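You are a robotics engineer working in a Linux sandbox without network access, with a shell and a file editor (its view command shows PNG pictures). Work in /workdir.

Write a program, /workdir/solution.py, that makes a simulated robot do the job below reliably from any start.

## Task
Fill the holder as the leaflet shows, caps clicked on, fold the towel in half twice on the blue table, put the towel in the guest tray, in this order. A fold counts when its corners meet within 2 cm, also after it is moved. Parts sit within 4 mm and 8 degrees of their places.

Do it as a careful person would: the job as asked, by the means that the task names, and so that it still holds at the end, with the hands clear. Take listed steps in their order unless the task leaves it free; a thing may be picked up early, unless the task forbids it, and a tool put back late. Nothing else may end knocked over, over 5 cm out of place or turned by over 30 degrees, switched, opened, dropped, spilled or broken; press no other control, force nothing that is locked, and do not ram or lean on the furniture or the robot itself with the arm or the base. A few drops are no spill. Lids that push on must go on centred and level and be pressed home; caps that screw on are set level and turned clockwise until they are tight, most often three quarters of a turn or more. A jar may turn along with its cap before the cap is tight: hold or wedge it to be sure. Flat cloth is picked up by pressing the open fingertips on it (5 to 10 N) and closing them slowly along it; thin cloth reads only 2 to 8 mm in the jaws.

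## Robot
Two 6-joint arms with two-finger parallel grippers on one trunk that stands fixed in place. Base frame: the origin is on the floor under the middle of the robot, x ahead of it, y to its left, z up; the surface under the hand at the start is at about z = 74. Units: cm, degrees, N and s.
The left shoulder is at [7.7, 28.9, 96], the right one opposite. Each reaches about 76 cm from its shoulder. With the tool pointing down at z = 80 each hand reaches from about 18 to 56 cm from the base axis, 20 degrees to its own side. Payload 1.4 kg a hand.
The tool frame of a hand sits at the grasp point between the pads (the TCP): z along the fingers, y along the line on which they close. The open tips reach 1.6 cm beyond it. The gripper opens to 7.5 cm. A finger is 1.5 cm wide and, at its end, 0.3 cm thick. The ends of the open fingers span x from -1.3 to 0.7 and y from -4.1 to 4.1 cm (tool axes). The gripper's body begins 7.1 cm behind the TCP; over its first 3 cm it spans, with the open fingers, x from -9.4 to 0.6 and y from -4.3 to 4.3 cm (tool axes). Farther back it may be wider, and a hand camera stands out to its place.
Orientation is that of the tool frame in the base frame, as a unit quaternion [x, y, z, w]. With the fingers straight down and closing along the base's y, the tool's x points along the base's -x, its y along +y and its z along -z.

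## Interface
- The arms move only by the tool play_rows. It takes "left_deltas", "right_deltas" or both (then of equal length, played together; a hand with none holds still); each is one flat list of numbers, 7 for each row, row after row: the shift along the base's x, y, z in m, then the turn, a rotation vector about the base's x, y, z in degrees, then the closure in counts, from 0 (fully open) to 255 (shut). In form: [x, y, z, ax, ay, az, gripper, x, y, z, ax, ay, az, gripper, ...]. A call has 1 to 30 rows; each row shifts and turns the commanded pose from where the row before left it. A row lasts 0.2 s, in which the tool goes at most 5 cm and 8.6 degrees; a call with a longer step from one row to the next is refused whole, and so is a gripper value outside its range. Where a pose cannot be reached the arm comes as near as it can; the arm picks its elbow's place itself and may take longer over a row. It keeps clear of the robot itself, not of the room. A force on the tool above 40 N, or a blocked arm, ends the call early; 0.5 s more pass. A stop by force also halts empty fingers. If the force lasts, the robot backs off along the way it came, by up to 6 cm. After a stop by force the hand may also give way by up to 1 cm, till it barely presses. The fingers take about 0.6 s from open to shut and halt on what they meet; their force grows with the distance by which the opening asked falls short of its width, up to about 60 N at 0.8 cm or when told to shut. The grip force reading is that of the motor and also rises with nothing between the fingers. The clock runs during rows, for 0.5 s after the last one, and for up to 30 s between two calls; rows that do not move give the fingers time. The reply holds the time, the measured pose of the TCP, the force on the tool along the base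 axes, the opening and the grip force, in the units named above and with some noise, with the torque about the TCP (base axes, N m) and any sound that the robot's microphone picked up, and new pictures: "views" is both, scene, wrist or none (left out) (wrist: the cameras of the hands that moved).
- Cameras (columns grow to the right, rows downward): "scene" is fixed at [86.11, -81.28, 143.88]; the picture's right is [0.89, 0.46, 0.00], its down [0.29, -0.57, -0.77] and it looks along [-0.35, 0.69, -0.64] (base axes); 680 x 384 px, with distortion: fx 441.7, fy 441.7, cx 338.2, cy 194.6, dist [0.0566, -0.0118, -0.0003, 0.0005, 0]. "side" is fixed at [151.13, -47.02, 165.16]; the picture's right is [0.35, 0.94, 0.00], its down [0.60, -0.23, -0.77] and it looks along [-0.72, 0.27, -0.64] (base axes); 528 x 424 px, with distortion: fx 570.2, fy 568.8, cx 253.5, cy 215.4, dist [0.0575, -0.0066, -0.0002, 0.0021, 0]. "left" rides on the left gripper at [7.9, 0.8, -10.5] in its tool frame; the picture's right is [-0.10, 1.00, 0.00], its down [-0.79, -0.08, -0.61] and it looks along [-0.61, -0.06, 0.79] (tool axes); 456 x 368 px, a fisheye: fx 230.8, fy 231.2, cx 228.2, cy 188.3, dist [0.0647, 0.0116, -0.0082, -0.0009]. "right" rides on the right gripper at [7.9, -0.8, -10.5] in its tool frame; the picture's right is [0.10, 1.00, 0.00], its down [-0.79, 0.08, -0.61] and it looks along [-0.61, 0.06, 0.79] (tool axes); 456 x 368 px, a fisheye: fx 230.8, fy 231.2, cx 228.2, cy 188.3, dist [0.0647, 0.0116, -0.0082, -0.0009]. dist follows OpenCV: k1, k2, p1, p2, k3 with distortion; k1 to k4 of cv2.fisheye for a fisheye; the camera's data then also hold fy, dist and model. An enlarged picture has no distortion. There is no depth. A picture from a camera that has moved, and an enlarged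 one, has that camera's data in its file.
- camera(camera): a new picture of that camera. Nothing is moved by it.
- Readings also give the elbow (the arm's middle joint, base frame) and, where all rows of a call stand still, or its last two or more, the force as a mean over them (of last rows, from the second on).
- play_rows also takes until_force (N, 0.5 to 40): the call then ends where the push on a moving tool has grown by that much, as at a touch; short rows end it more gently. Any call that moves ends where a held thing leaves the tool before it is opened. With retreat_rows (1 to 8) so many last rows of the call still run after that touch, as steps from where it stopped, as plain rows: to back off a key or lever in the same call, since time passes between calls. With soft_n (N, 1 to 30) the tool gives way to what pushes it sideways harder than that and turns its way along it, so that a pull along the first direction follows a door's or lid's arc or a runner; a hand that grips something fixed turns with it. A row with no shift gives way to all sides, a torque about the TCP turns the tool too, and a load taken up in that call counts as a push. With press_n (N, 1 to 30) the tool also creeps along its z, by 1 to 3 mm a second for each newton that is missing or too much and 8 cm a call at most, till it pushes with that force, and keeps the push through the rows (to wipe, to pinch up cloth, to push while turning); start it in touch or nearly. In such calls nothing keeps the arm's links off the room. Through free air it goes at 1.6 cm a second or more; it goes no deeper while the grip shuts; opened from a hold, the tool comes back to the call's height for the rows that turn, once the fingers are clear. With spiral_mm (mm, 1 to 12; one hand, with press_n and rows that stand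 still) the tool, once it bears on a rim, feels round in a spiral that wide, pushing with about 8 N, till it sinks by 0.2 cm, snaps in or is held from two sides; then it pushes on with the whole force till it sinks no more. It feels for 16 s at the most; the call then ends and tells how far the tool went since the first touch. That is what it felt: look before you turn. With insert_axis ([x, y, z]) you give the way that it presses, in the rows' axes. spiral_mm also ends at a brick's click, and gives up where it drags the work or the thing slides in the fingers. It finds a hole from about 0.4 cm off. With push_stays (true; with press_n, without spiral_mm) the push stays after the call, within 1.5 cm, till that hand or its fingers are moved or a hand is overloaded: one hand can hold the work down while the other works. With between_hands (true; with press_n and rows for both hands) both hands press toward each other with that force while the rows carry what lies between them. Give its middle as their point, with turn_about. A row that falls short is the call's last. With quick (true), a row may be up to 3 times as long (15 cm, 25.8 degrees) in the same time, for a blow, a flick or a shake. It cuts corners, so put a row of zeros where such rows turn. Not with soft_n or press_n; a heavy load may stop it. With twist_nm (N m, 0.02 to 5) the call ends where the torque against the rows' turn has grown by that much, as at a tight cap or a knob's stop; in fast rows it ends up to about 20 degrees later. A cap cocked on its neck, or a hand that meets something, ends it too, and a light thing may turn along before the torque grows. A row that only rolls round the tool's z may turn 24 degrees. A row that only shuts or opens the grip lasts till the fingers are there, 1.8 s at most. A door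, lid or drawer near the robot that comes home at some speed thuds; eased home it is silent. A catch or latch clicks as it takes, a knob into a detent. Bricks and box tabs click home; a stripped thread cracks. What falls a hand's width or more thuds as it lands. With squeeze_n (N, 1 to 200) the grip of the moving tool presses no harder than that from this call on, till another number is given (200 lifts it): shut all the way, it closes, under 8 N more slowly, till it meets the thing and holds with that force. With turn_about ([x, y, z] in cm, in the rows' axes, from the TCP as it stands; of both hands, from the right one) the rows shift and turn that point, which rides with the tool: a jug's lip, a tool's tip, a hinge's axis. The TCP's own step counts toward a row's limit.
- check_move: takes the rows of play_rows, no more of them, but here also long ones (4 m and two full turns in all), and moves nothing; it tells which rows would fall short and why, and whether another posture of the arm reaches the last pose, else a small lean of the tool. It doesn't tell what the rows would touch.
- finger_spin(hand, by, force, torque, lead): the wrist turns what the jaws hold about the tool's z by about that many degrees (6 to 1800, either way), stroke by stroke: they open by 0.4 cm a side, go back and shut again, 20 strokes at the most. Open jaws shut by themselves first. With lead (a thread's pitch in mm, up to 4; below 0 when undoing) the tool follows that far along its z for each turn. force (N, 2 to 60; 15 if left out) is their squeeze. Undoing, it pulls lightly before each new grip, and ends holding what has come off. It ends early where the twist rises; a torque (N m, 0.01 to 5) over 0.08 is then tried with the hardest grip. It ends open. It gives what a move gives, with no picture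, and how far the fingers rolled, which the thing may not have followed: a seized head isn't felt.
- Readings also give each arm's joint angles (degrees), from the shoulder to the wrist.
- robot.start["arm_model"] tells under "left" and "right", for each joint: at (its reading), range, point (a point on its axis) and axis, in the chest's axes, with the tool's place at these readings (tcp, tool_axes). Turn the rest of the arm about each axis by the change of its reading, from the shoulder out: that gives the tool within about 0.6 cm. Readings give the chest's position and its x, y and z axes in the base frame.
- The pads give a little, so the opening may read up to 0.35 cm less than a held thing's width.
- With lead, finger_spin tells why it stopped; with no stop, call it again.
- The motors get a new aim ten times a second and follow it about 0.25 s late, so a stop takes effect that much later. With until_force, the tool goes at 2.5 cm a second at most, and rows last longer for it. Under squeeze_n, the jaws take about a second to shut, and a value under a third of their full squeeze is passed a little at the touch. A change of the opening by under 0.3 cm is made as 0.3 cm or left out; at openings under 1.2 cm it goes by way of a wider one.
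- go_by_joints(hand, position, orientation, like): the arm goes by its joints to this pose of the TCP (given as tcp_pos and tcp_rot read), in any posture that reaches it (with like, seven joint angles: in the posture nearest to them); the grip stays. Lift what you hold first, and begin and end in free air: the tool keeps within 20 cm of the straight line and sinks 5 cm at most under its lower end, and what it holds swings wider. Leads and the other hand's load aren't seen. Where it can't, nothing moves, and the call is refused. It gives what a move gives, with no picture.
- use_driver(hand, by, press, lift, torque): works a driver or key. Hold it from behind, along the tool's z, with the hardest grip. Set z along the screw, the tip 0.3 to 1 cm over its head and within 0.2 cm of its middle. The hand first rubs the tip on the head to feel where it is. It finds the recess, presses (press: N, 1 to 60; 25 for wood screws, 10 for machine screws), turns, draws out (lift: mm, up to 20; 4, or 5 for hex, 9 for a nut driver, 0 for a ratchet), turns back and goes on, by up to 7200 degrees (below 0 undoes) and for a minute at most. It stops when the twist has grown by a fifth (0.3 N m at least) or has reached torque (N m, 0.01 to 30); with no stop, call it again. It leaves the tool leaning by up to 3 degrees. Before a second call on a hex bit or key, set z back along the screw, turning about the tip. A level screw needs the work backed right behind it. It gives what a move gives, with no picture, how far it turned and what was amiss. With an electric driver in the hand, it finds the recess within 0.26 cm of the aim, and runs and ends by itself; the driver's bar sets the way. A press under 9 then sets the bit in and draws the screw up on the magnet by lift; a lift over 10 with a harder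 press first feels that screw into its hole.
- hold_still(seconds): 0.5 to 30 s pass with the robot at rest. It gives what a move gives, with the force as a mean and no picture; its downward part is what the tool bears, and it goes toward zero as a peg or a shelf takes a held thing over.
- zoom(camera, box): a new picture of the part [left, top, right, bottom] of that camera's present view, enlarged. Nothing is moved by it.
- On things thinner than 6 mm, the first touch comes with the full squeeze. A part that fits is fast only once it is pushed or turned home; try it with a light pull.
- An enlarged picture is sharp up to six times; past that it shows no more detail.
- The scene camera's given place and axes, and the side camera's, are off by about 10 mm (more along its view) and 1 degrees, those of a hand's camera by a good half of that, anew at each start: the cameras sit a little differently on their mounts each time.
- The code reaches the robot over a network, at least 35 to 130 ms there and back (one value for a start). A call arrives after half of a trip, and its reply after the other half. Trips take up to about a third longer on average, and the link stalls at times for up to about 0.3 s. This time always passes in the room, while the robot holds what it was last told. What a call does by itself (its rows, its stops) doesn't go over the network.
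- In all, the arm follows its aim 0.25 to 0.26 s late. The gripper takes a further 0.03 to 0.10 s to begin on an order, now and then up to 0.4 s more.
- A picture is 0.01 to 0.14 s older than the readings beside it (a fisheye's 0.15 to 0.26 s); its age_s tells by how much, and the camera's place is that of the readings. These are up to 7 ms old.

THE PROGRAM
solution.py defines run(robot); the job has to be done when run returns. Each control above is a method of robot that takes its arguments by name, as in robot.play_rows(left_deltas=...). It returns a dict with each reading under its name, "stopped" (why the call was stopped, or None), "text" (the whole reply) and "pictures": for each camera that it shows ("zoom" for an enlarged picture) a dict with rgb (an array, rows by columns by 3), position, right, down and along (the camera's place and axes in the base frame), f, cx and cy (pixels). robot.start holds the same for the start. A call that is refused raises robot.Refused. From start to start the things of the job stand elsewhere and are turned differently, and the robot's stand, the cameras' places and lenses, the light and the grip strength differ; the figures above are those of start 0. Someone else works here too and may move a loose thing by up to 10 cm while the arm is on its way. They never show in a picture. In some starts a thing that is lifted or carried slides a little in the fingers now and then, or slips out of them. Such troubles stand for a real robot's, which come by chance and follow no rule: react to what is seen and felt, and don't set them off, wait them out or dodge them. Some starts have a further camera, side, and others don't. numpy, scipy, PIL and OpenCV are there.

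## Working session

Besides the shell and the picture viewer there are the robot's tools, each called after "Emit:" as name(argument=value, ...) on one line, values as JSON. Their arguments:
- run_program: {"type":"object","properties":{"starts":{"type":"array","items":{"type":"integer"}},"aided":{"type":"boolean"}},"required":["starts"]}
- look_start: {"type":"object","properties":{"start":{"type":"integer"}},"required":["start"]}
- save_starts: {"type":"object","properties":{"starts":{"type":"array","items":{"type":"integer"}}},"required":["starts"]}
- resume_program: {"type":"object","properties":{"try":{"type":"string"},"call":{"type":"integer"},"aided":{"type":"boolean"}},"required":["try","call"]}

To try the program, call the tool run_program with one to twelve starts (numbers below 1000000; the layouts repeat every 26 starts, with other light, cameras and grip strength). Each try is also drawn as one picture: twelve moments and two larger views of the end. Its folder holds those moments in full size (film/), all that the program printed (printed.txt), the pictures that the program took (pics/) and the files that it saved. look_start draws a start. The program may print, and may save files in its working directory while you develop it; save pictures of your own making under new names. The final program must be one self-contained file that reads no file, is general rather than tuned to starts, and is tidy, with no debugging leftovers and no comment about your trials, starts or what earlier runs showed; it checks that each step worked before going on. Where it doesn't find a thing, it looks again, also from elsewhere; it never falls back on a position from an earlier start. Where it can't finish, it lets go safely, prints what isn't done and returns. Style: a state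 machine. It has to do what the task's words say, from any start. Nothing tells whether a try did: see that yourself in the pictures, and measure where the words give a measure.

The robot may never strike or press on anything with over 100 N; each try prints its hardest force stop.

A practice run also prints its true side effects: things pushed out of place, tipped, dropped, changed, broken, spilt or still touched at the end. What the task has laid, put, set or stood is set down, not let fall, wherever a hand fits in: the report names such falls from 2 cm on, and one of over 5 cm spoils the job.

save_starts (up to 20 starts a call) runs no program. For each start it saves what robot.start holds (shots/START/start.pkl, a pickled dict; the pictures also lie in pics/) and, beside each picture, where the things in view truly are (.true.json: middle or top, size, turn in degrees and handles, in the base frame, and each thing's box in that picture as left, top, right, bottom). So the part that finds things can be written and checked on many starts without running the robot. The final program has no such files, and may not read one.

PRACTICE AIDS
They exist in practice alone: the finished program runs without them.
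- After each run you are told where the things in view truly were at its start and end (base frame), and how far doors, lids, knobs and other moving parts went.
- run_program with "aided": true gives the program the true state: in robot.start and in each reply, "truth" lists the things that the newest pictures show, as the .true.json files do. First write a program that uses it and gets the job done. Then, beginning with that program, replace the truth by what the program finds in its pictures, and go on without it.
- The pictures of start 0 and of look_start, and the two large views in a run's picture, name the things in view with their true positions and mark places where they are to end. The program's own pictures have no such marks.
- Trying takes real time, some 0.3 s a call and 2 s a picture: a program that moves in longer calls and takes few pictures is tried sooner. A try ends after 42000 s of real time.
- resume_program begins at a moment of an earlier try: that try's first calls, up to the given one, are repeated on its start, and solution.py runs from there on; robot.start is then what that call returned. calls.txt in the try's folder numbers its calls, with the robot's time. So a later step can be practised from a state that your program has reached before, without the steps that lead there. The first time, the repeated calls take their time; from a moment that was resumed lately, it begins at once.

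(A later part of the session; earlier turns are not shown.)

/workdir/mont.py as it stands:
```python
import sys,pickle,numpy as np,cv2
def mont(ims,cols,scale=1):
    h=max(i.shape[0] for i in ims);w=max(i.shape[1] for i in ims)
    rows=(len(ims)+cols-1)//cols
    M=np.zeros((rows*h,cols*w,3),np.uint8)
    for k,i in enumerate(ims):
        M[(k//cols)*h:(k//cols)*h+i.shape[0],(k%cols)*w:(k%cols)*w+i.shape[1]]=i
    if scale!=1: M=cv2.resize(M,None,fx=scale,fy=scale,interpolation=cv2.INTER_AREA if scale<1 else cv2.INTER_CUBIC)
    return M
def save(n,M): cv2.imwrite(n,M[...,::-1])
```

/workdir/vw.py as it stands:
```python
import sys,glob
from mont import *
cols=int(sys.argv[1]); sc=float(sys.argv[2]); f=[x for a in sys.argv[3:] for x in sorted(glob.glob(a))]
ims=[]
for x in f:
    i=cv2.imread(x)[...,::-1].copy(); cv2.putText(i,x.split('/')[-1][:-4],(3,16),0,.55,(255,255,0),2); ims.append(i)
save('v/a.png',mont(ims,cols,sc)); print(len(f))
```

```bash
cd /workdir && cat src/f_holder.py
```

```text
# ---------------------------------------------------------------------------------------------
# Looking round, and carrying bottles and caps
# ---------------------------------------------------------------------------------------------

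# The fingers' slant against a thing's own axis, and their tilt in the room that the table allows.
SLANTS = (-128, -90, -46, -40, -32, -22, -12, 0, 10, 20, 30, 38, 45, 50, 52.5, 54.5, 60, 65, 90, 142)
TILT_RANGE = (-46, 65)
SWIVELS = np.arange(-105, 106, 15)
CAMERA_ON_TOOL = np.array([7.9, 0, -10.5])
FREE_SIGHT = np.array([-0.26, 0, 0.965])
CLOSE_VIEW, NEAR_VIEW, WIDE_VIEW = (22, 24, 27), (22, 28, 35), (28, 34, 40)
CAP_SEAT = 6.2
RAKE_LENGTH = 8.0
# How much wider than a thing the fingers open, and makeshift grasps of a lying thing as (skew, such a margin).
MARGIN = 2.4
MAKESHIFTS = ((0, 1.2), (15, 3.1), (-15, 3.1), (30, 3.9), (-30, 3.9), (55, 2.0), (-55, 2.0), (90, 1.2))
# Where the load is first set on a rim, along and across the hand's heading: a soft wrist slides it ahead.
STARTS = ((-0.22, 0, 0), (-0.22, 0.3, 0), (-0.22, -0.3, 0))


def in_sight(poses, target):
    """Whether the hand's camera sees the target past the robot's body."""
    return body_gap(np.linspace(place(poses @ shift(CAMERA_ON_TOOL)), target, 16, axis=-2)).min(-1) > 0.5


def viewpoints(arm, target, distances=NEAR_VIEW):
    """Free poses, with their joint angles, from which the hand's camera sees the target past the fingers."""
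    swivel, tilt, roll, distance = grid([-70, -35, 0, 35, 70], [-30, -15, 0, 20, 40], [-45, 0, 45], distances).T
    poses = tool_pose(target, arm.heading_to(target) + swivel, tilt, roll)
    poses = poses @ shift(-CAMERA_ON_TOOL - np.outer(distance, FREE_SIGHT))
    angles, slack = arm.reach(poses)
    poses, angles = poses[slack > 4], angles[slack > 4]
    free = (arm.room(angles) > 1.5) & in_sight(poses, target)
    return poses[free], angles[free]


def look_at(arm, target, novelty=1.0, distances=NEAR_VIEW, axis=None):
    """Looks at a point from a posture that is near at hand yet unlike the earlier ones, and along an axis if given."""
    poses, angles = viewpoints(arm, target, distances)
    earlier = np.array([shot[1] for shot in arm.calibration.shots[arm.hand]])
    news = norm((angles[:, None] - earlier) * (1.5, 1.5, 1.5, 1, 1, 0.6)).min(1)
    sight = unit(place(poses @ shift(CAMERA_ON_TOOL)) - target)
    slant = 0 if axis is None else np.degrees(np.arccos(abs(sight @ axis)))
    for index in np.argsort(0.3 * norm(angles - arm.angles) - novelty * np.minimum(news, 70) + 2 * slant)[:3]:
        try:
            arm.route(angles[index])
        except Trouble:
            continue
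        arm.travel(poses[index], FULL_OPENING if arm.load is None else None)
        return arm.look()
    return None


def look_with_either(arms, target, novelty, distances=NEAR_VIEW, axis=None):
    """A picture of a point by the hand that is better placed for it, or none."""
    for arm in sorted(arms, key=lambda arm: abs(norm(target[:2] - arm.linkage.base[:2]) - 25)):
        if len(viewpoints(arm, target)[0]) or norm(place(arm.other.pose) - target) < 35:
            arm.other.park()
            arm.rise()
            view = look_at(arm, target, novelty, distances, axis)
            if view:
                return [view]
    return []


def grasp_on(kind, slant):
    """The tool's pose in a thing's axes: a bottle is held by its far end, a cap with the very tips."""
    flip = 180.0 * (abs(slant) > 90)
    slant = wrap(slant - flip)
    sine, cosine = np.sin(np.radians(slant)), np.cos(np.radians(slant))
    if kind == CAP:
        height, back = 0.4 + 0.65 * abs(sine) + 1.6 * cosine, 0.9 * sine
    else:
        height, back = np.where(abs(slant) > 47, 4.9, 4.3), 0.55 * sine
    middle = middle_of(kind)
    return shift(middle) @ turn(1, flip) @ tool_pose(np.stack([-back, 0 * back, height], -1) - middle, 0, slant)


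def stances(arm, foot, attitude, heading=None):
    """Headings and attitudes under which a thing can be gripped; a thing yet to be laid points away."""
    around = arm.heading_to(foot) + SWIVELS
    if attitude != 90:
        return grid(np.r_[around, 0, 90 * arm.linkage.side], [attitude])
    if heading is None:
        return np.r_[grid(around[abs(SWIVELS) < 80], [90]), grid(around[abs(SWIVELS) > 100], [-90])]
    return np.array([[heading, 90], [heading + 180, -90]])


def stand_off(kind, foot):
    """A cap that lies under the edge of the robot's beam is not taken from above, but from so far in front."""
    under = kind == CAP and body_gap(foot + 8 * UP) < 1.4
    return under * np.array([BEAM_FRONT + 3 - foot[0], 0, 0])


def grasp_options(arms, kind, foot, margin, skip, attitude=0, heading=None):
    """For each hand and slant, the cheapest stance in which the hand can come down on a thing here."""
    options, out, shares = {}, stand_off(kind, foot), np.linspace(0, 1, 5)[:, None]
    for arm in arms:
        choices = np.array([(slant, *stance) for slant in SLANTS for stance in stances(arm, foot, attitude, heading)
                            if TILT_RANGE[0] <= wrap(slant - stance[1]) <= TILT_RANGE[1]])
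        slant, headings, attitudes = choices.T
        poses = resting(kind, foot, headings, attitudes) @ grasp_on(kind, slant)
        rise = CEILING + 1.5 - foot[2] if foot[2] < CEILING - 3 else 4.5
        angles, slack = arm.reach(shift((shares[..., None] > 0) * out) @ raised(poses, shares * rise))
        slack = np.minimum(slack[:3].min(0), slack.min(0) + 1.2)
        usable = np.flatnonzero((slack > 0.6) & (abs(poses[:, :3, 1] @ out) < 1))
        if not len(usable):
            continue
        opening = width_of(kind) + margin
        centres, radii = arm.balls(angles[:, usable], opening, loaded=False)
        things = np.minimum(arm.scene.gap(centres, skip), centres[..., 2] - TABLE_Z + 0.2 + 9 * (radii < 1)) - radii
        things = things.min((0, 2))
        body, least = (arm.body_room(angles[:, usable], opening, guard).min(0) for guard in (0.9, -0.3))
        towel = (arm.scene.heap_gap(centres[0]) - radii.clip(0, 4)).min(-1)
        costs = (1.5 / np.clip(things, 0.1, 2.5) + 0.5 / np.clip(body, 0.1, 2) + 12 * np.clip(0.1 - body, 0, 2)
                 + 0.8 * np.clip(1 - towel, 0, 4)
                 + 6 / np.clip(slack[usable], 1, 12) + abs(wrap(slant - attitudes)[usable] - 5) / 25
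                 + abs(wrap(headings[usable] - arm.heading_to(foot))) / 90
                 + 6 * ~in_sight(raised(poses[usable], 2.0), foot + UP))
        for index in np.argsort(-costs):
            snags = attitude and foot[2] < TABLE_Z + 0.7 and towel[index] < -0.3
            if things[index] > 0.3 and least[index] > 0.1 and not snags:
                options[arm, slant[usable[index]]] = (costs[index], choices[usable[index], 1:])
    return options


class Carry:
    """One way to take a thing from where it rests to a target: hand, slant and both stances."""

    def __init__(self, thing, key, pick, target, put, final):
        self.thing, (self.arm, self.slant), self.target, self.final = thing, key, target, final
        self.cost, self.pick, self.put = pick[0] + put[0], pick[1], put[1]
        self.setbacks, self.snaps, self.margin = 0, self.arm.link.snaps, MARGIN

    @property
    def rough(self):
        """Whether it is uncertain how the thing will sit in the fingers."""
        return self.margin != MARGIN or not self.thing.plain

    @property
    def snapped(self):
        return self.thing.kind == CAP and self.final and self.arm.link.snaps > self.snaps


def pick_options(arms, thing, skew=0, margin=MARGIN):
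    scene = arms[0].scene
    return grasp_options(arms, thing.kind, scene.foot(thing), margin, [thing], thing.attitude, scene.heading(thing) + skew)


def cheapest_carry(thing, picks, target, puts, final=False):
    carries = [Carry(thing, key, picks[key], target, puts[key], final) for key in picks if key in puts]
    return min(carries, key=lambda way: way.cost, default=None)


def stopovers(arms, thing, picks, puts, target, attitude):
    """Carries to a place on the table, with the cost of going on. A thing is laid to suit this grasp or the next."""
    theres = [grasp_options(arms, thing.kind, target, MARGIN, [thing], attitude)]
    if attitude and puts:
        suited = filter(None, (cheapest_carry(thing, options, target, theres[0]) for options in (picks, puts)))
        theres = [grasp_options(arms, thing.kind, target, MARGIN, [thing], 90, way.put[0] + 90 - way.put[1]) for way in suited]
    for there in theres:
        way = cheapest_carry(thing, picks, target, there)
        onward = cheapest_carry(thing, there, None, puts) if puts else way
        if way and onward:
            way.cost += onward.cost
            yield way


def relay(arms, thing, picks, puts=None, attitude=0):
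    """A carry to a free place on the table; with `puts`, one from which another grasp reaches the goal."""
    scene = arms[0].scene
    spots = grid(np.arange(24, 66, 3), np.arange(-30, 60, 3), [TABLE_Z])
    room = np.minimum(scene.gap(spots + UP, [thing]), scene.heap_gap(spots + UP)) - 2.5 * (attitude == 90)
    free = (room > 3.5) & (scene.inset(spots) > 5)
    awkward = -2 * np.minimum(room, 7)
    for options in (picks, puts) if puts and not attitude else (picks,):
        usual = [abs(norm(spots[:, :2] - arm.linkage.base[:2]) - (26 if attitude else 42 + 0.3 * slant))
                 for arm, slant in options if attitude or abs(slant) < 90]
        awkward = awkward + np.maximum(np.min(usual or [0], 0), 2 if attitude else 6)
    ways, tried = [], []
    for target in spots[free][np.argsort(awkward[free])]:
        if all(norm(target - other) > 4 for other in tried):
            tried.append(target)
            ways += stopovers(arms, thing, picks, puts, target, attitude)
        if len(tried) >= (8 if ways else 30):
            break
    return min(ways, key=lambda way: way.cost, default=None)


def makeshift_carry(arms, thing):
    """A thing that lies where no proper grasp fits is taken as best it can be, to be put down in a better place."""
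    for skew, margin in MAKESHIFTS:
        picks = pick_options(arms, thing, skew, margin) if thing.kind == CAP or abs(skew) < 45 else {}
        way = picks and (relay(arms, thing, picks, None, 90) or relay(arms, thing, picks))
        if way:
            way.cost, way.margin = way.cost + 30, margin
            return way
    return None


def plan_carry(arms, thing, target, bottle):
    """The best next carry of a thing toward its target: straight there, or by way of the table.

    A fallen thing that cannot be stood up is laid down so that the next grasp comes nearer to that.
    """
    picks, puts = pick_options(arms, thing), grasp_options(arms, thing.kind, target, 1.0, [thing, bottle])
    way = cheapest_carry(thing, picks, target, puts, True) if thing.plain else None
    if picks and puts and (way is None or way.cost > 11):
        other = relay(arms, thing, picks, puts)
        way = other if way is None or (other and other.cost < way.cost - 5) else way
    if picks and puts and way is None and thing.attitude:
        onward = {(arm, slant): (12 + 8 * (slant >= 90) + 24 * (slant <= -90) + 30 * ((arm, slant) in picks), None)
                  for arm in arms for slant in SLANTS}
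        way = relay(arms, thing, picks) or relay(arms, thing, picks, onward | puts, 90)
    return makeshift_carry(arms, thing) if puts and way is None and thing.attitude == 90 else way


def rake_strokes(arm, thing):
    """Strokes of the fingertips that draw a thing toward open table, each as cost, arm, first and last pose."""
    scene, radius, shares = arm.scene, width_of(thing.kind) / 2, np.linspace(0, 1, 4)[:, None]
    foot, core = scene.foot(thing), carry(scene.pose(thing), np.outer([0.45, 1, 1.6], middle_of(thing.kind)))
    swivel, tilt, lead = grid([-70, -35, 0, 35, 70], [0, 25, 45, 60], radius + np.array([1.5, 3, 4.5])).T
    heading = arm.heading_to(foot) + swivel
    for along in level(np.arange(0, 360, 30)):
        track = core + RAKE_LENGTH * shares[..., None] * along
        room = np.min([scene.gap(track, [thing]), scene.heap_gap(track), scene.inset(track)], (0, 2))
        if room.min() < min(room[0], radius + 0.5) - 0.3:
            continue
        first = tool_pose(foot + 0.7 * UP - np.outer(lead, along), heading, tilt) @ shift(-1.6 * UP)
        stroke = shift((shares * (lead - radius + RAKE_LENGTH))[..., None] * along) @ first
        angles, slack = arm.reach(np.r_[raised(first, 9 * shares), stroke, raised(stroke[-1], 9 * shares)])
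        for index in np.flatnonzero(slack.min(0) > 0.6):
            centres, radii = arm.balls(angles[:, index], radius)
            gap = np.minimum(scene.gap(centres, [thing]), scene.heap_gap(centres))
            gap[:4] = np.minimum(gap[:4], norm(centres[:4, :, None] - core).min(-1) - radius)
            gap = min((gap - radii.clip(0, 6)).min(), arm.body_room(angles[:, index], radius).min() - 0.6)
            if gap > -0.4:
                remote = min(abs(norm((track[-1, 1] - either.linkage.base)[:2]) - 34) for either in (arm, arm.other))
                cost = remote - 6 * min(gap, 1) - min(room[-1], 7) - 4 * abs(level(heading[index]) @ along)
                yield cost, arm, first[index], stroke[-1, index]


def rake(thing, arm, first, last):
    opening = width_of(thing.kind) / 2
    arm.other.park()
    arm.rise()
    arm.travel(arm.lifted(first, opening), opening)
    arm.look()
    arm.approach(raised(first, 4.0))
    arm.look()
    arm.scene.lose(thing, place(last))
    arm.line(first, 1.0)
    arm.line(last, 0.6)
    arm.rise()
    arm.look()


def pick_up(way):
    """Comes down on a thing, looking on the way, grips it and lifts it."""
    arm, thing, scene = way.arm, way.thing, way.arm.scene
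    opening, planned = width_of(thing.kind) + way.margin, scene.foot(thing)
    lay, attitude = scene.heading(thing), thing.attitude
    nominal, out = grasp_on(thing.kind, way.slant), shift(stand_off(thing.kind, planned))

    def grasp():
        turned = wrap(scene.heading(thing) - lay) * (attitude == 90)
        moved = norm(scene.foot(thing) - planned) > 1.5 or abs(turned) > 20 or thing.attitude != attitude
        if moved or thing not in scene.things:
            raise Trouble(f'the {NAMES[thing.kind]} is not as it was seen before')
        return resting(thing.kind, scene.foot(thing), way.pick[0] + turned, way.pick[1]) @ nominal

    arm.other.park()
    views = [] if in_sight(raised(grasp(), 2.0), planned + UP) else [look_at(arm, planned, novelty=0)]
    arm.travel(arm.lifted(out @ grasp(), opening), opening)
    views.append(arm.look())
    arm.approach(raised(out @ grasp(), 3.5 if attitude == 90 else 2.0))
    views.append(arm.look())
    if not any(view and scene.shows(view, thing) for view in views):
        scene.lose(thing, planned)
    arm.approach(grasp(), 1.0)
    arm.look()
    if norm(arm.miss(grasp())) > 0.25:
        arm.line(grasp())
    arm.grip(0, squeeze_n=45 if thing.kind == CAP else 30)
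    if abs(arm.gap - width_of(thing.kind) + 0.15) > (1.0 if way.rough else 0.5):
        gap = arm.gap
        arm.grip(opening)
        scene.lose(thing, planned)
        raise Trouble(f'the fingers closed to {gap} cm on the {NAMES[thing.kind]}')
    error = difference(np.eye(4), inverse(arm.pose) @ grasp())
    arm.load, arm.grasp = thing, twist(error * (1, 0, 1, 0, 1, 0)) @ inverse(nominal)
    scene.take(thing)
    arm.rise()
    check_load(arm)


def check_load(arm):
    """Looks whether the held thing is still there and whether it has slid down between the fingers."""
    kind, view = arm.load.kind, arm.look()
    if not arm.has_load:
        raise Trouble(f'the {NAMES[kind]} has left the fingers')
    held = arm.pose @ arm.grasp
    freedom = np.c_[[-UP, 0.02 * arm.pose[:3, 1]], np.zeros((2, 3))]
    fits = [fit_outline(view, shape_of(kind), raised(held, -slide), freedom, 0.5) for slide in (0, 0.6, 1.2)]
    pose, quality, spread = max(fits, key=lambda fit: np.linalg.eigvalsh(fit[2])[0])
    slide = held[2, 3] - pose[2, 3]
    plain_to_see = unit(view.eye - place(held))[2] < 0.9 and quality > 0.25 and np.linalg.eigvalsh(spread)[0] > 3
    if plain_to_see and 0.25 < abs(slide) < 1.5:
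        arm.grasp = inverse(arm.pose) @ raised(held, -slide)


def let_go(arm, margin=1.0):
    arm.grip(width_of(arm.load.kind) + margin)
    arm.load = None


def load_foot(arm):
    return place(arm.pose @ arm.grasp)


def bring(way, target):
    """Carries the load over a target, which may change with each look. Gives the pose at an offset from it."""
    arm, planned = way.arm, target()

    def over(offset):
        if norm(target() - planned) > 2:
            raise Trouble('the holder has been moved')
        return resting(arm.load.kind, target() + offset, *way.put) @ inverse(arm.grasp)

    arm.travel(arm.lifted(over(3.5 * UP), arm.gap))
    check_load(arm)
    return over


def set_down(way):
    arm, kind = way.arm, way.thing.kind
    over = bring(way, lambda: way.target)
    arm.approach(over(1.5 * UP))
    arm.line(over(-0.3 * UP), 0.5)
    middle = carry(arm.pose @ arm.grasp, middle_of(kind))
    if way.rough:
        arm.scene.search_anew(kind, middle)
    else:
        thing = arm.scene.add(kind, middle, 1.3, 0.55 if kind == CAP else 1.0, *way.put)
        thing.failures, thing.votes = way.thing.failures, 1
    let_go(arm, MARGIN)
    arm.rise()
    arm.look()


def feel_round(way, pose_at, middle):
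    """Bears lightly on the rim and feels round its middle in a growing spiral. Tells whether the load has sunk in.

    The spiral is kept centred against the slide that a soft wrist gives. A cap that sinks far off lies beside the neck.
    """
    arm, heights, ahead, slide, spiral = way.arm, [], level(way.put[0]), 0.0, [0 * UP]
    arm.line(pose_at(0 * UP), 0.4)
    for stroke in range(7):
        miss = load_foot(arm) - middle
        heights.append(miss[2])
        if way.snapped or heights[-1] < np.clip(max(heights) - 0.45, -0.65 + 0.1 * (stroke > 0), -0.38):
            return way.snapped or arm.load.kind != CAP or norm(miss[:2]) < 0.7
        slide = np.clip(slide + 0.7 * (miss - spiral[-1]) @ ahead, -0.8, 0.8)
        turns = stroke + np.arange(1, 7) / 6
        spiral = carry(turn(2, way.put[0]), level(180 - 270 * turns) * (1, 1.5, 0) * (0.3 + 0.1 * turns[:, None]))
        if stroke < 6:
            arm.pass_by([pose_at(offset - slide * ahead) for offset in spiral])
    return False


def fit_in(way, target, depth):
    """Lowers the load into (or over) an opening of this depth. Gives the pose in which it would be home."""
    arm, over = way.arm, bring(way, target)
    for start in carry(turn(2, way.put[0]), STARTS) + depth * UP:
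        arm.approach(over(start + 1.5 * UP))
        arm.look()
        arm.approach(over(start + 0.6 * UP), 0.7)
        sunk = feel_round(way, lambda offset: over(start + offset - 1.1 * UP), target() + depth * UP)
        arm.scene.renew_holder(sigma=0.15)
        if sunk:
            arm.line(over((depth - 1) * UP), 0.5)
            return over(0 * UP)
        arm.line(arm.lifted(over(start + 3 * UP), arm.gap))
        check_load(arm)
    raise Trouble(f'the {NAMES[arm.load.kind]} does not go into its place')


def seat_bottle(way):
    arm, scene, kind = way.arm, way.arm.scene, way.thing.kind
    arm.line(raised(fit_in(way, lambda: scene.hole(kind), HOLDER_TOP - SEAT_Z), -0.1), 0.5)
    scene.add(kind, scene.hole(kind), 2.0, 0.15).seated = True
    let_go(arm)
    arm.rise()
    arm.look()


def press_cap(way, bottle):
    """Sets the cap over the neck and bears down on it, harder and harder, till it snaps."""
    arm, scene = way.arm, way.arm.scene
    fit_in(way, lambda: scene.foot(bottle) + CAP_SEAT * UP, 1.0)
    touching, foot, force = arm.read_pose, load_foot(arm), 0
    while force < 34 and not way.snapped and norm(load_foot(arm) - foot) < 0.5 + 0.065 * force:
        harder = force + (10 if force == 0 else 5)
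        arm.push(touching, foot, (force, harder))
        force = harder
    if force:
        arm.push(touching, foot, (force, 0))
    scene.renew_holder()
    if not way.snapped:
        raise Trouble(f'the cap does not snap onto the {NAMES[bottle.kind]}')
    bottle.capped = True
    let_go(arm)
    arm.rise()
    arm.look()
```

```bash
cd /workdir && P=runs/152_start461/pics; python vw.py 4 1 $P/250_left.png $P/253_left.png $P/260_left.png $P/268_left.png $P/272_left.png $P/277_left.png $P/279_left.png $P/281_left.png $P/284_left.png $P/287_left.png $P/289_left.png $P/299_left.png $(ls $P/30[0-9]_*.png $P/31[0-3]_*.png | head -4)
```

```text
16
```

View /workdir/v/a.png

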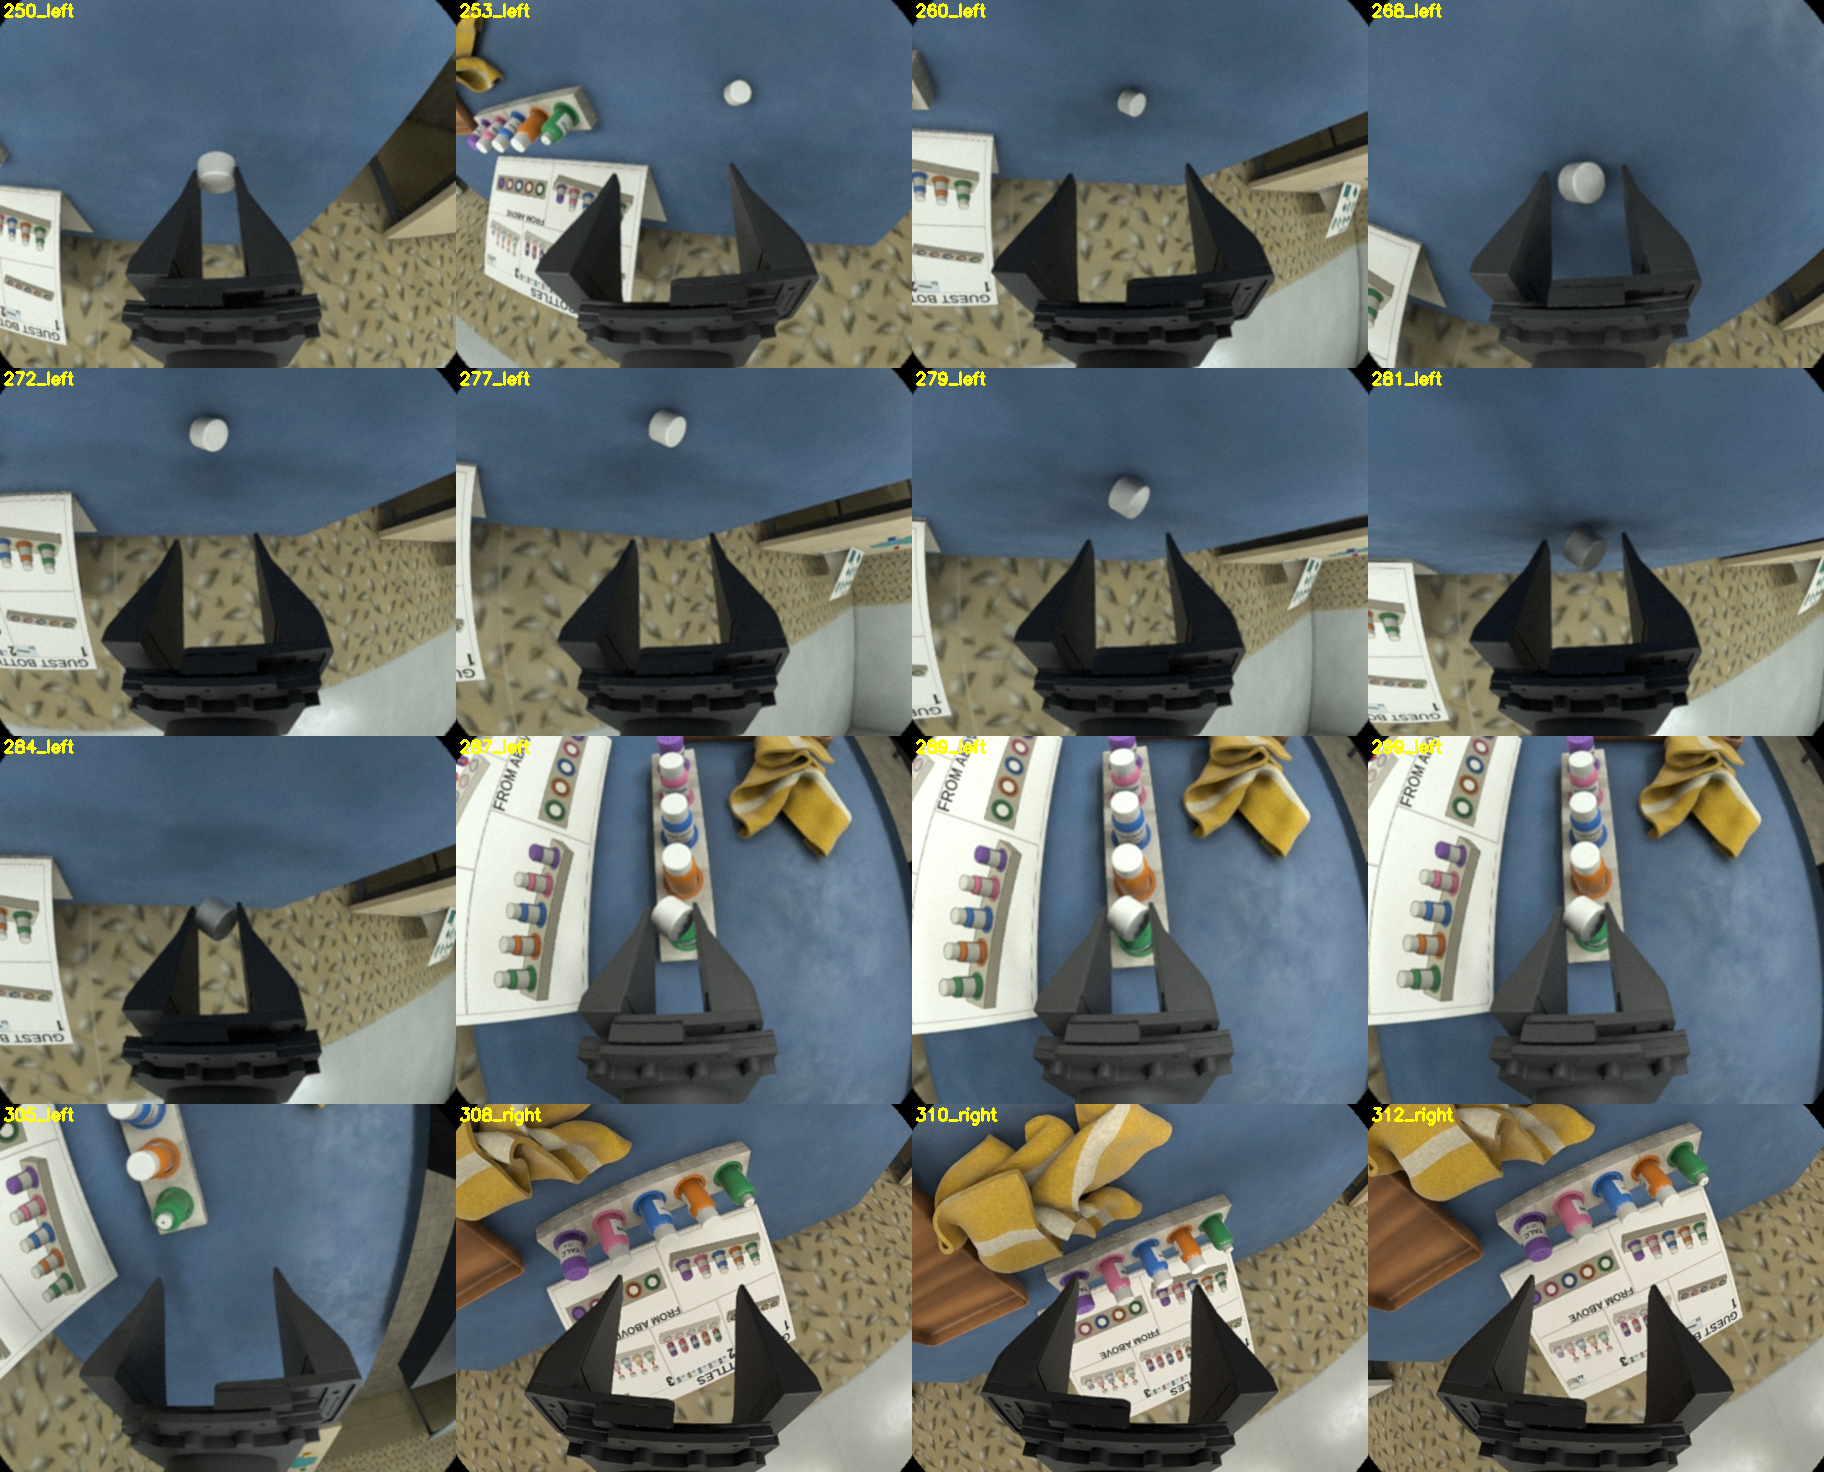

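```bash
cd /workdir && grep -n "def \|^class " src/d_scene.py | head -90; grep -n "def fit_outline" -A48 src/*.py | cut -d- -f3- | head -70; cat rp.py | head -40
```

```text
36:def box_gap(pose, low, high, points):
43:def post_gap(centre, radius, top, points):
48:def leaflet_gap(pose, points, half_width=21.0):
53:def body_gap(points):
61:class Thing:
64:    def __init__(self, kind, mark, support, attitude):
70:    def oriented(self):
75:    def plain(self):
80:    def urgency(self):
85:    def z(self):
89:    def local(self):
94:    def offset(self):
99:    def size(self):
106:    def shape(self):
114:class Scene:
117:    def __init__(self):
130:    def holder(self):
133:    def hole(self, kind):
136:    def foot(self, thing):
140:    def heading(self, thing):
143:    def pose(self, thing):
146:    def known(self, thing):
151:    def loose(self, kind):
156:    def seated(self, kind):
159:    def add(self, kind, foot, support, sigma=30.0, heading=0.0, attitude=0, lift=None):
167:    def renew(self, thing, foot, sigma, turned=0.0):
170:    def reverse(self, thing):
178:    def renew_holder(self, plan=None, sigma=0.25):
187:    def fixture_gap(self, points, hollow=False):
199:    def within_tray(self, points):
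203:    def things_gap(self, points, skip=()):
213:    def gap(self, points, skip=(), hollow=False, margin=0.0):
220:    def heap_gap(self, points):
226:    def may_perch(self, kind, point):
231:    def inset(self, points):
235:    def find_fixtures(self, views):
249:    def find_heap(self, views):
255:    def find_tray(self, views, around, reach):
262:    def tray_moved(self, views):
268:    def view(self, camera, picture, angles=None):
274:    def observe(self, view, covers=()):
294:    def lose(self, thing, point):
300:    def take(self, thing):
308:    def search_anew(self, kind, point):
312:    def doubtful(self, kind):
317:    def place_to_search(self, kind):
330:    def sigma(self, view, mark, offset):
333:    def unmistakable(self, view, thing):
337:    def candidates(self, view, sighting):
349:    def lock_on(self, view, sightings):
367:    def lock_on_holder(self, view):
378:    def fit_things(self, view, covers):
406:    def track(self, view, covers):
427:    def renew_shifted(self, view, fits):
445:    def share(self, view, thing, colours):
450:    def shows(self, view, thing):
453:    def absent(self, views, bottle):
459:    def forget_missing(self, view, seen):
468:    def forget_mistaken(self, view, sightings):
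476:    def add_new(self, view, sightings):
495:    def holder_gone(self, view):
499:    def search_holder(self, view):
src/b_vision.py:242:def fit_outline(view, shape, pose, freedom, reach, covers=()):
    """Moves a thing within the given freedoms (steps of one sigma) till its outline fits the picture.

    Gives the pose, the share of the outline that fits, and the sum of the normals' outer products.
    """
    freedom = np.asarray(freedom, float)
    scale = view.scale(place(pose))
    amounts, nudges = np.zeros(len(freedom)), np.eye(len(freedom)) * 1e-3
    for pixels_off in (max(reach * scale, 3), max(reach * scale / 2.5, 2.5), max(0.12 * scale, 2)):
        outline = trace(view, shape, stepped(pose, amounts @ freedom), pixels_off, covers)
        if not outline or outline[3].sum() < 4:
            return pose, 0.0, np.zeros((2, 2))
        points, normals, measured, clear = outline
        misses = [((view.project(carry(stepped(pose, (amounts + nudge) @ freedom), points)) - measured)
                   * normals).sum(1) for nudge in np.vstack([0 * amounts, nudges])]
        slopes, change = (np.array(misses[1:]) - misses[0]).T / 1e-3, 0 * amounts
        for widen in (3, 2, 1, 1, 1, 1):
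            miss = misses[0] + slopes @ change
            weight = clear / (1 + (miss / (widen * max(pixels_off / 3, 0.8))) ** 2) ** 2
            normal = slopes.T @ (slopes * weight[:, None]) + np.eye(len(amounts))
            change = -np.linalg.solve(normal, amounts + slopes.T @ (weight * misses[0]))
        amounts = amounts + change
    good = clear * (abs(misses[0] + slopes @ change) < max(1.1, 0.09 * scale))
    return stepped(pose, amounts @ freedom), good.sum() / max(len(good), 24), (normals * good[:, None]).T @ normals


def spot(view, shape, pose, reach, covers=()):
    """Fits an outline by sliding it across the line of sight; a thing that lies is turned as well."""
    sight = unit(place(pose) - view.eye)
    across = unit(np.cross(sight, view.pose[:3, 1]))
    freedom = np.c_[5 * np.array([across, np.cross(sight, across)]), np.zeros((2, 3))]
    if abs(pose[2, 2]) < 0.5:
        freedom = np.r_[freedom, [[0, 0, 0, 0, 0, 15]]]
    return fit_outline(view, shape, pose, freedom, reach, covers)


def neck_shows(view, kind, end, outward):
    """1 if a white neck stands out from this end of a lying bottle, -1 if the end is plainly bare, else 0."""
    aside = unit(np.cross(outward, view.eye - end))
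    labels = view.label_at(end + grid([0, -1.1, 1.1], np.linspace(-0.8, 1, 19)) @ [aside, outward]).reshape(3, -1)
    clear = np.mean(labels[1:] == kind) > 0.25 and np.isin(labels[1:], (WHITE, YELLOW, DARK, UNSEEN)).mean() < 0.2
    if not clear or abs(outward[2]) > 0.5 or view.scale(end) < 6:
        return 0
    return int(np.isin(labels[0], (WHITE, OTHER)).mean() > 0.35) - int(np.isin(labels[0], (kind, TABLE)).mean() > 0.85)


def end_vote(view, kind, pose):
    """Looks at the end that faces the camera: 1 if it suits this pose, -1 if it is the other end, else 0.

"""offline replay helpers"""
import pickle,glob,os,sys
import core
from core import *
import lay
np.set_printoptions(precision=2,suppress=True,linewidth=200,legacy='1.25')
class Un(pickle.Unpickler):
    def find_class(self,m,n): return getattr(core,n) if hasattr(core,n) and 'numpy' not in m and m!='builtins' else super().find_class(m,n)
def snap(run,n): return Un(open(f'runs/{run}/snap/{n:03d}.pkl','rb')).load()[0]
def calls(run):
    C=pickle.load(open(f'runs/{run}/calls.pkl','rb'))
    n0=int(open(f'runs/{run}/log.txt').read().split('call ')[1].split()[0])
    return {n0+i+1:c for i,c in enumerate(C)}
def picture(run,C,n):
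    (cam,p),=C[n][2]['pictures'].items(); p=dict(p); p['rgb']=cv2.imread(f'runs/{run}/my/{n:03d}_{cam}.png')[...,::-1].copy(); return cam,p
def start(run):
    f=f'runs/{run}/start.pkl'
    return pickle.load(open(f,'rb')) if os.path.exists(f) else lay.start(int(run.split('start')[1]))
class Fake:
    class Refused(Exception): pass
    def __init__(s,run): s.start=start(run)
def draw(view,pts,col=(255,0,0),img=None,z=2):
    if img is None: img=cv2.resize(np.clip(view.image,0,255).astype(np.uint8),None,fx=z,fy=z,interpolation=cv2.INTER_CUBIC)
    for p in view.project(np.reshape(pts,(-1,3))):
        if np.isfinite(p).all() and abs(p).max()<5000: cv2.circle(img,tuple(np.round((p+.5)*z-.5).astype(int).tolist()),1,col,-1)
    return img
def show(imgs,cols=3,f='v/a.png'):
    h=max(i.shape[0] for i in imgs); w=max(i.shape[1] for i in imgs); rows=-(-len(imgs)//cols)
    M=np.zeros((rows*h,min(cols,len(imgs))*w,3),np.uint8)
    for k,i in enumerate(imgs): M[k//cols*h:k//cols*h+i.shape[0],k%cols*w:k%cols*w+i.shape[1]]=i
    cv2.imwrite(f,M[...,::-1])
COL=np.array([(0,200,0),(255,128,0),(0,0,255),(255,100,170),(150,60,220),(255,255,255),(70,100,140),(230,200,30),(120,70,30),(150,150,150),(0,0,0),(60,0,0)],np.uint8)
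def survey_views(run,job,last=30):
    S=start(run); C=calls(run); cal=job.scene.calibration; cnt={}; out=[]
    for cam,p in list(S['pictures'].items())+[picture(run,C,n) for n in C if n<=last and C[n][0]=='camera']:
        v=View(p,job.scene.blues.get(cam)); v.camera=cam; v.shot=cnt[cam]=cnt.get(cam,-1)+1; cal.aim(v); out.append(v)
    return out
def top(v,c,z,r=24,cell=.2):
    ax=np.arange(-r,r,cell); P=grid(ax+c[0],ax+c[1],[z]).reshape(len(ax),len(ax),3)[::-1,::-1]
    return v.sample(v.image,v.project(P)).astype(np.uint8).copy(),COL[v.label_at(P)]
```

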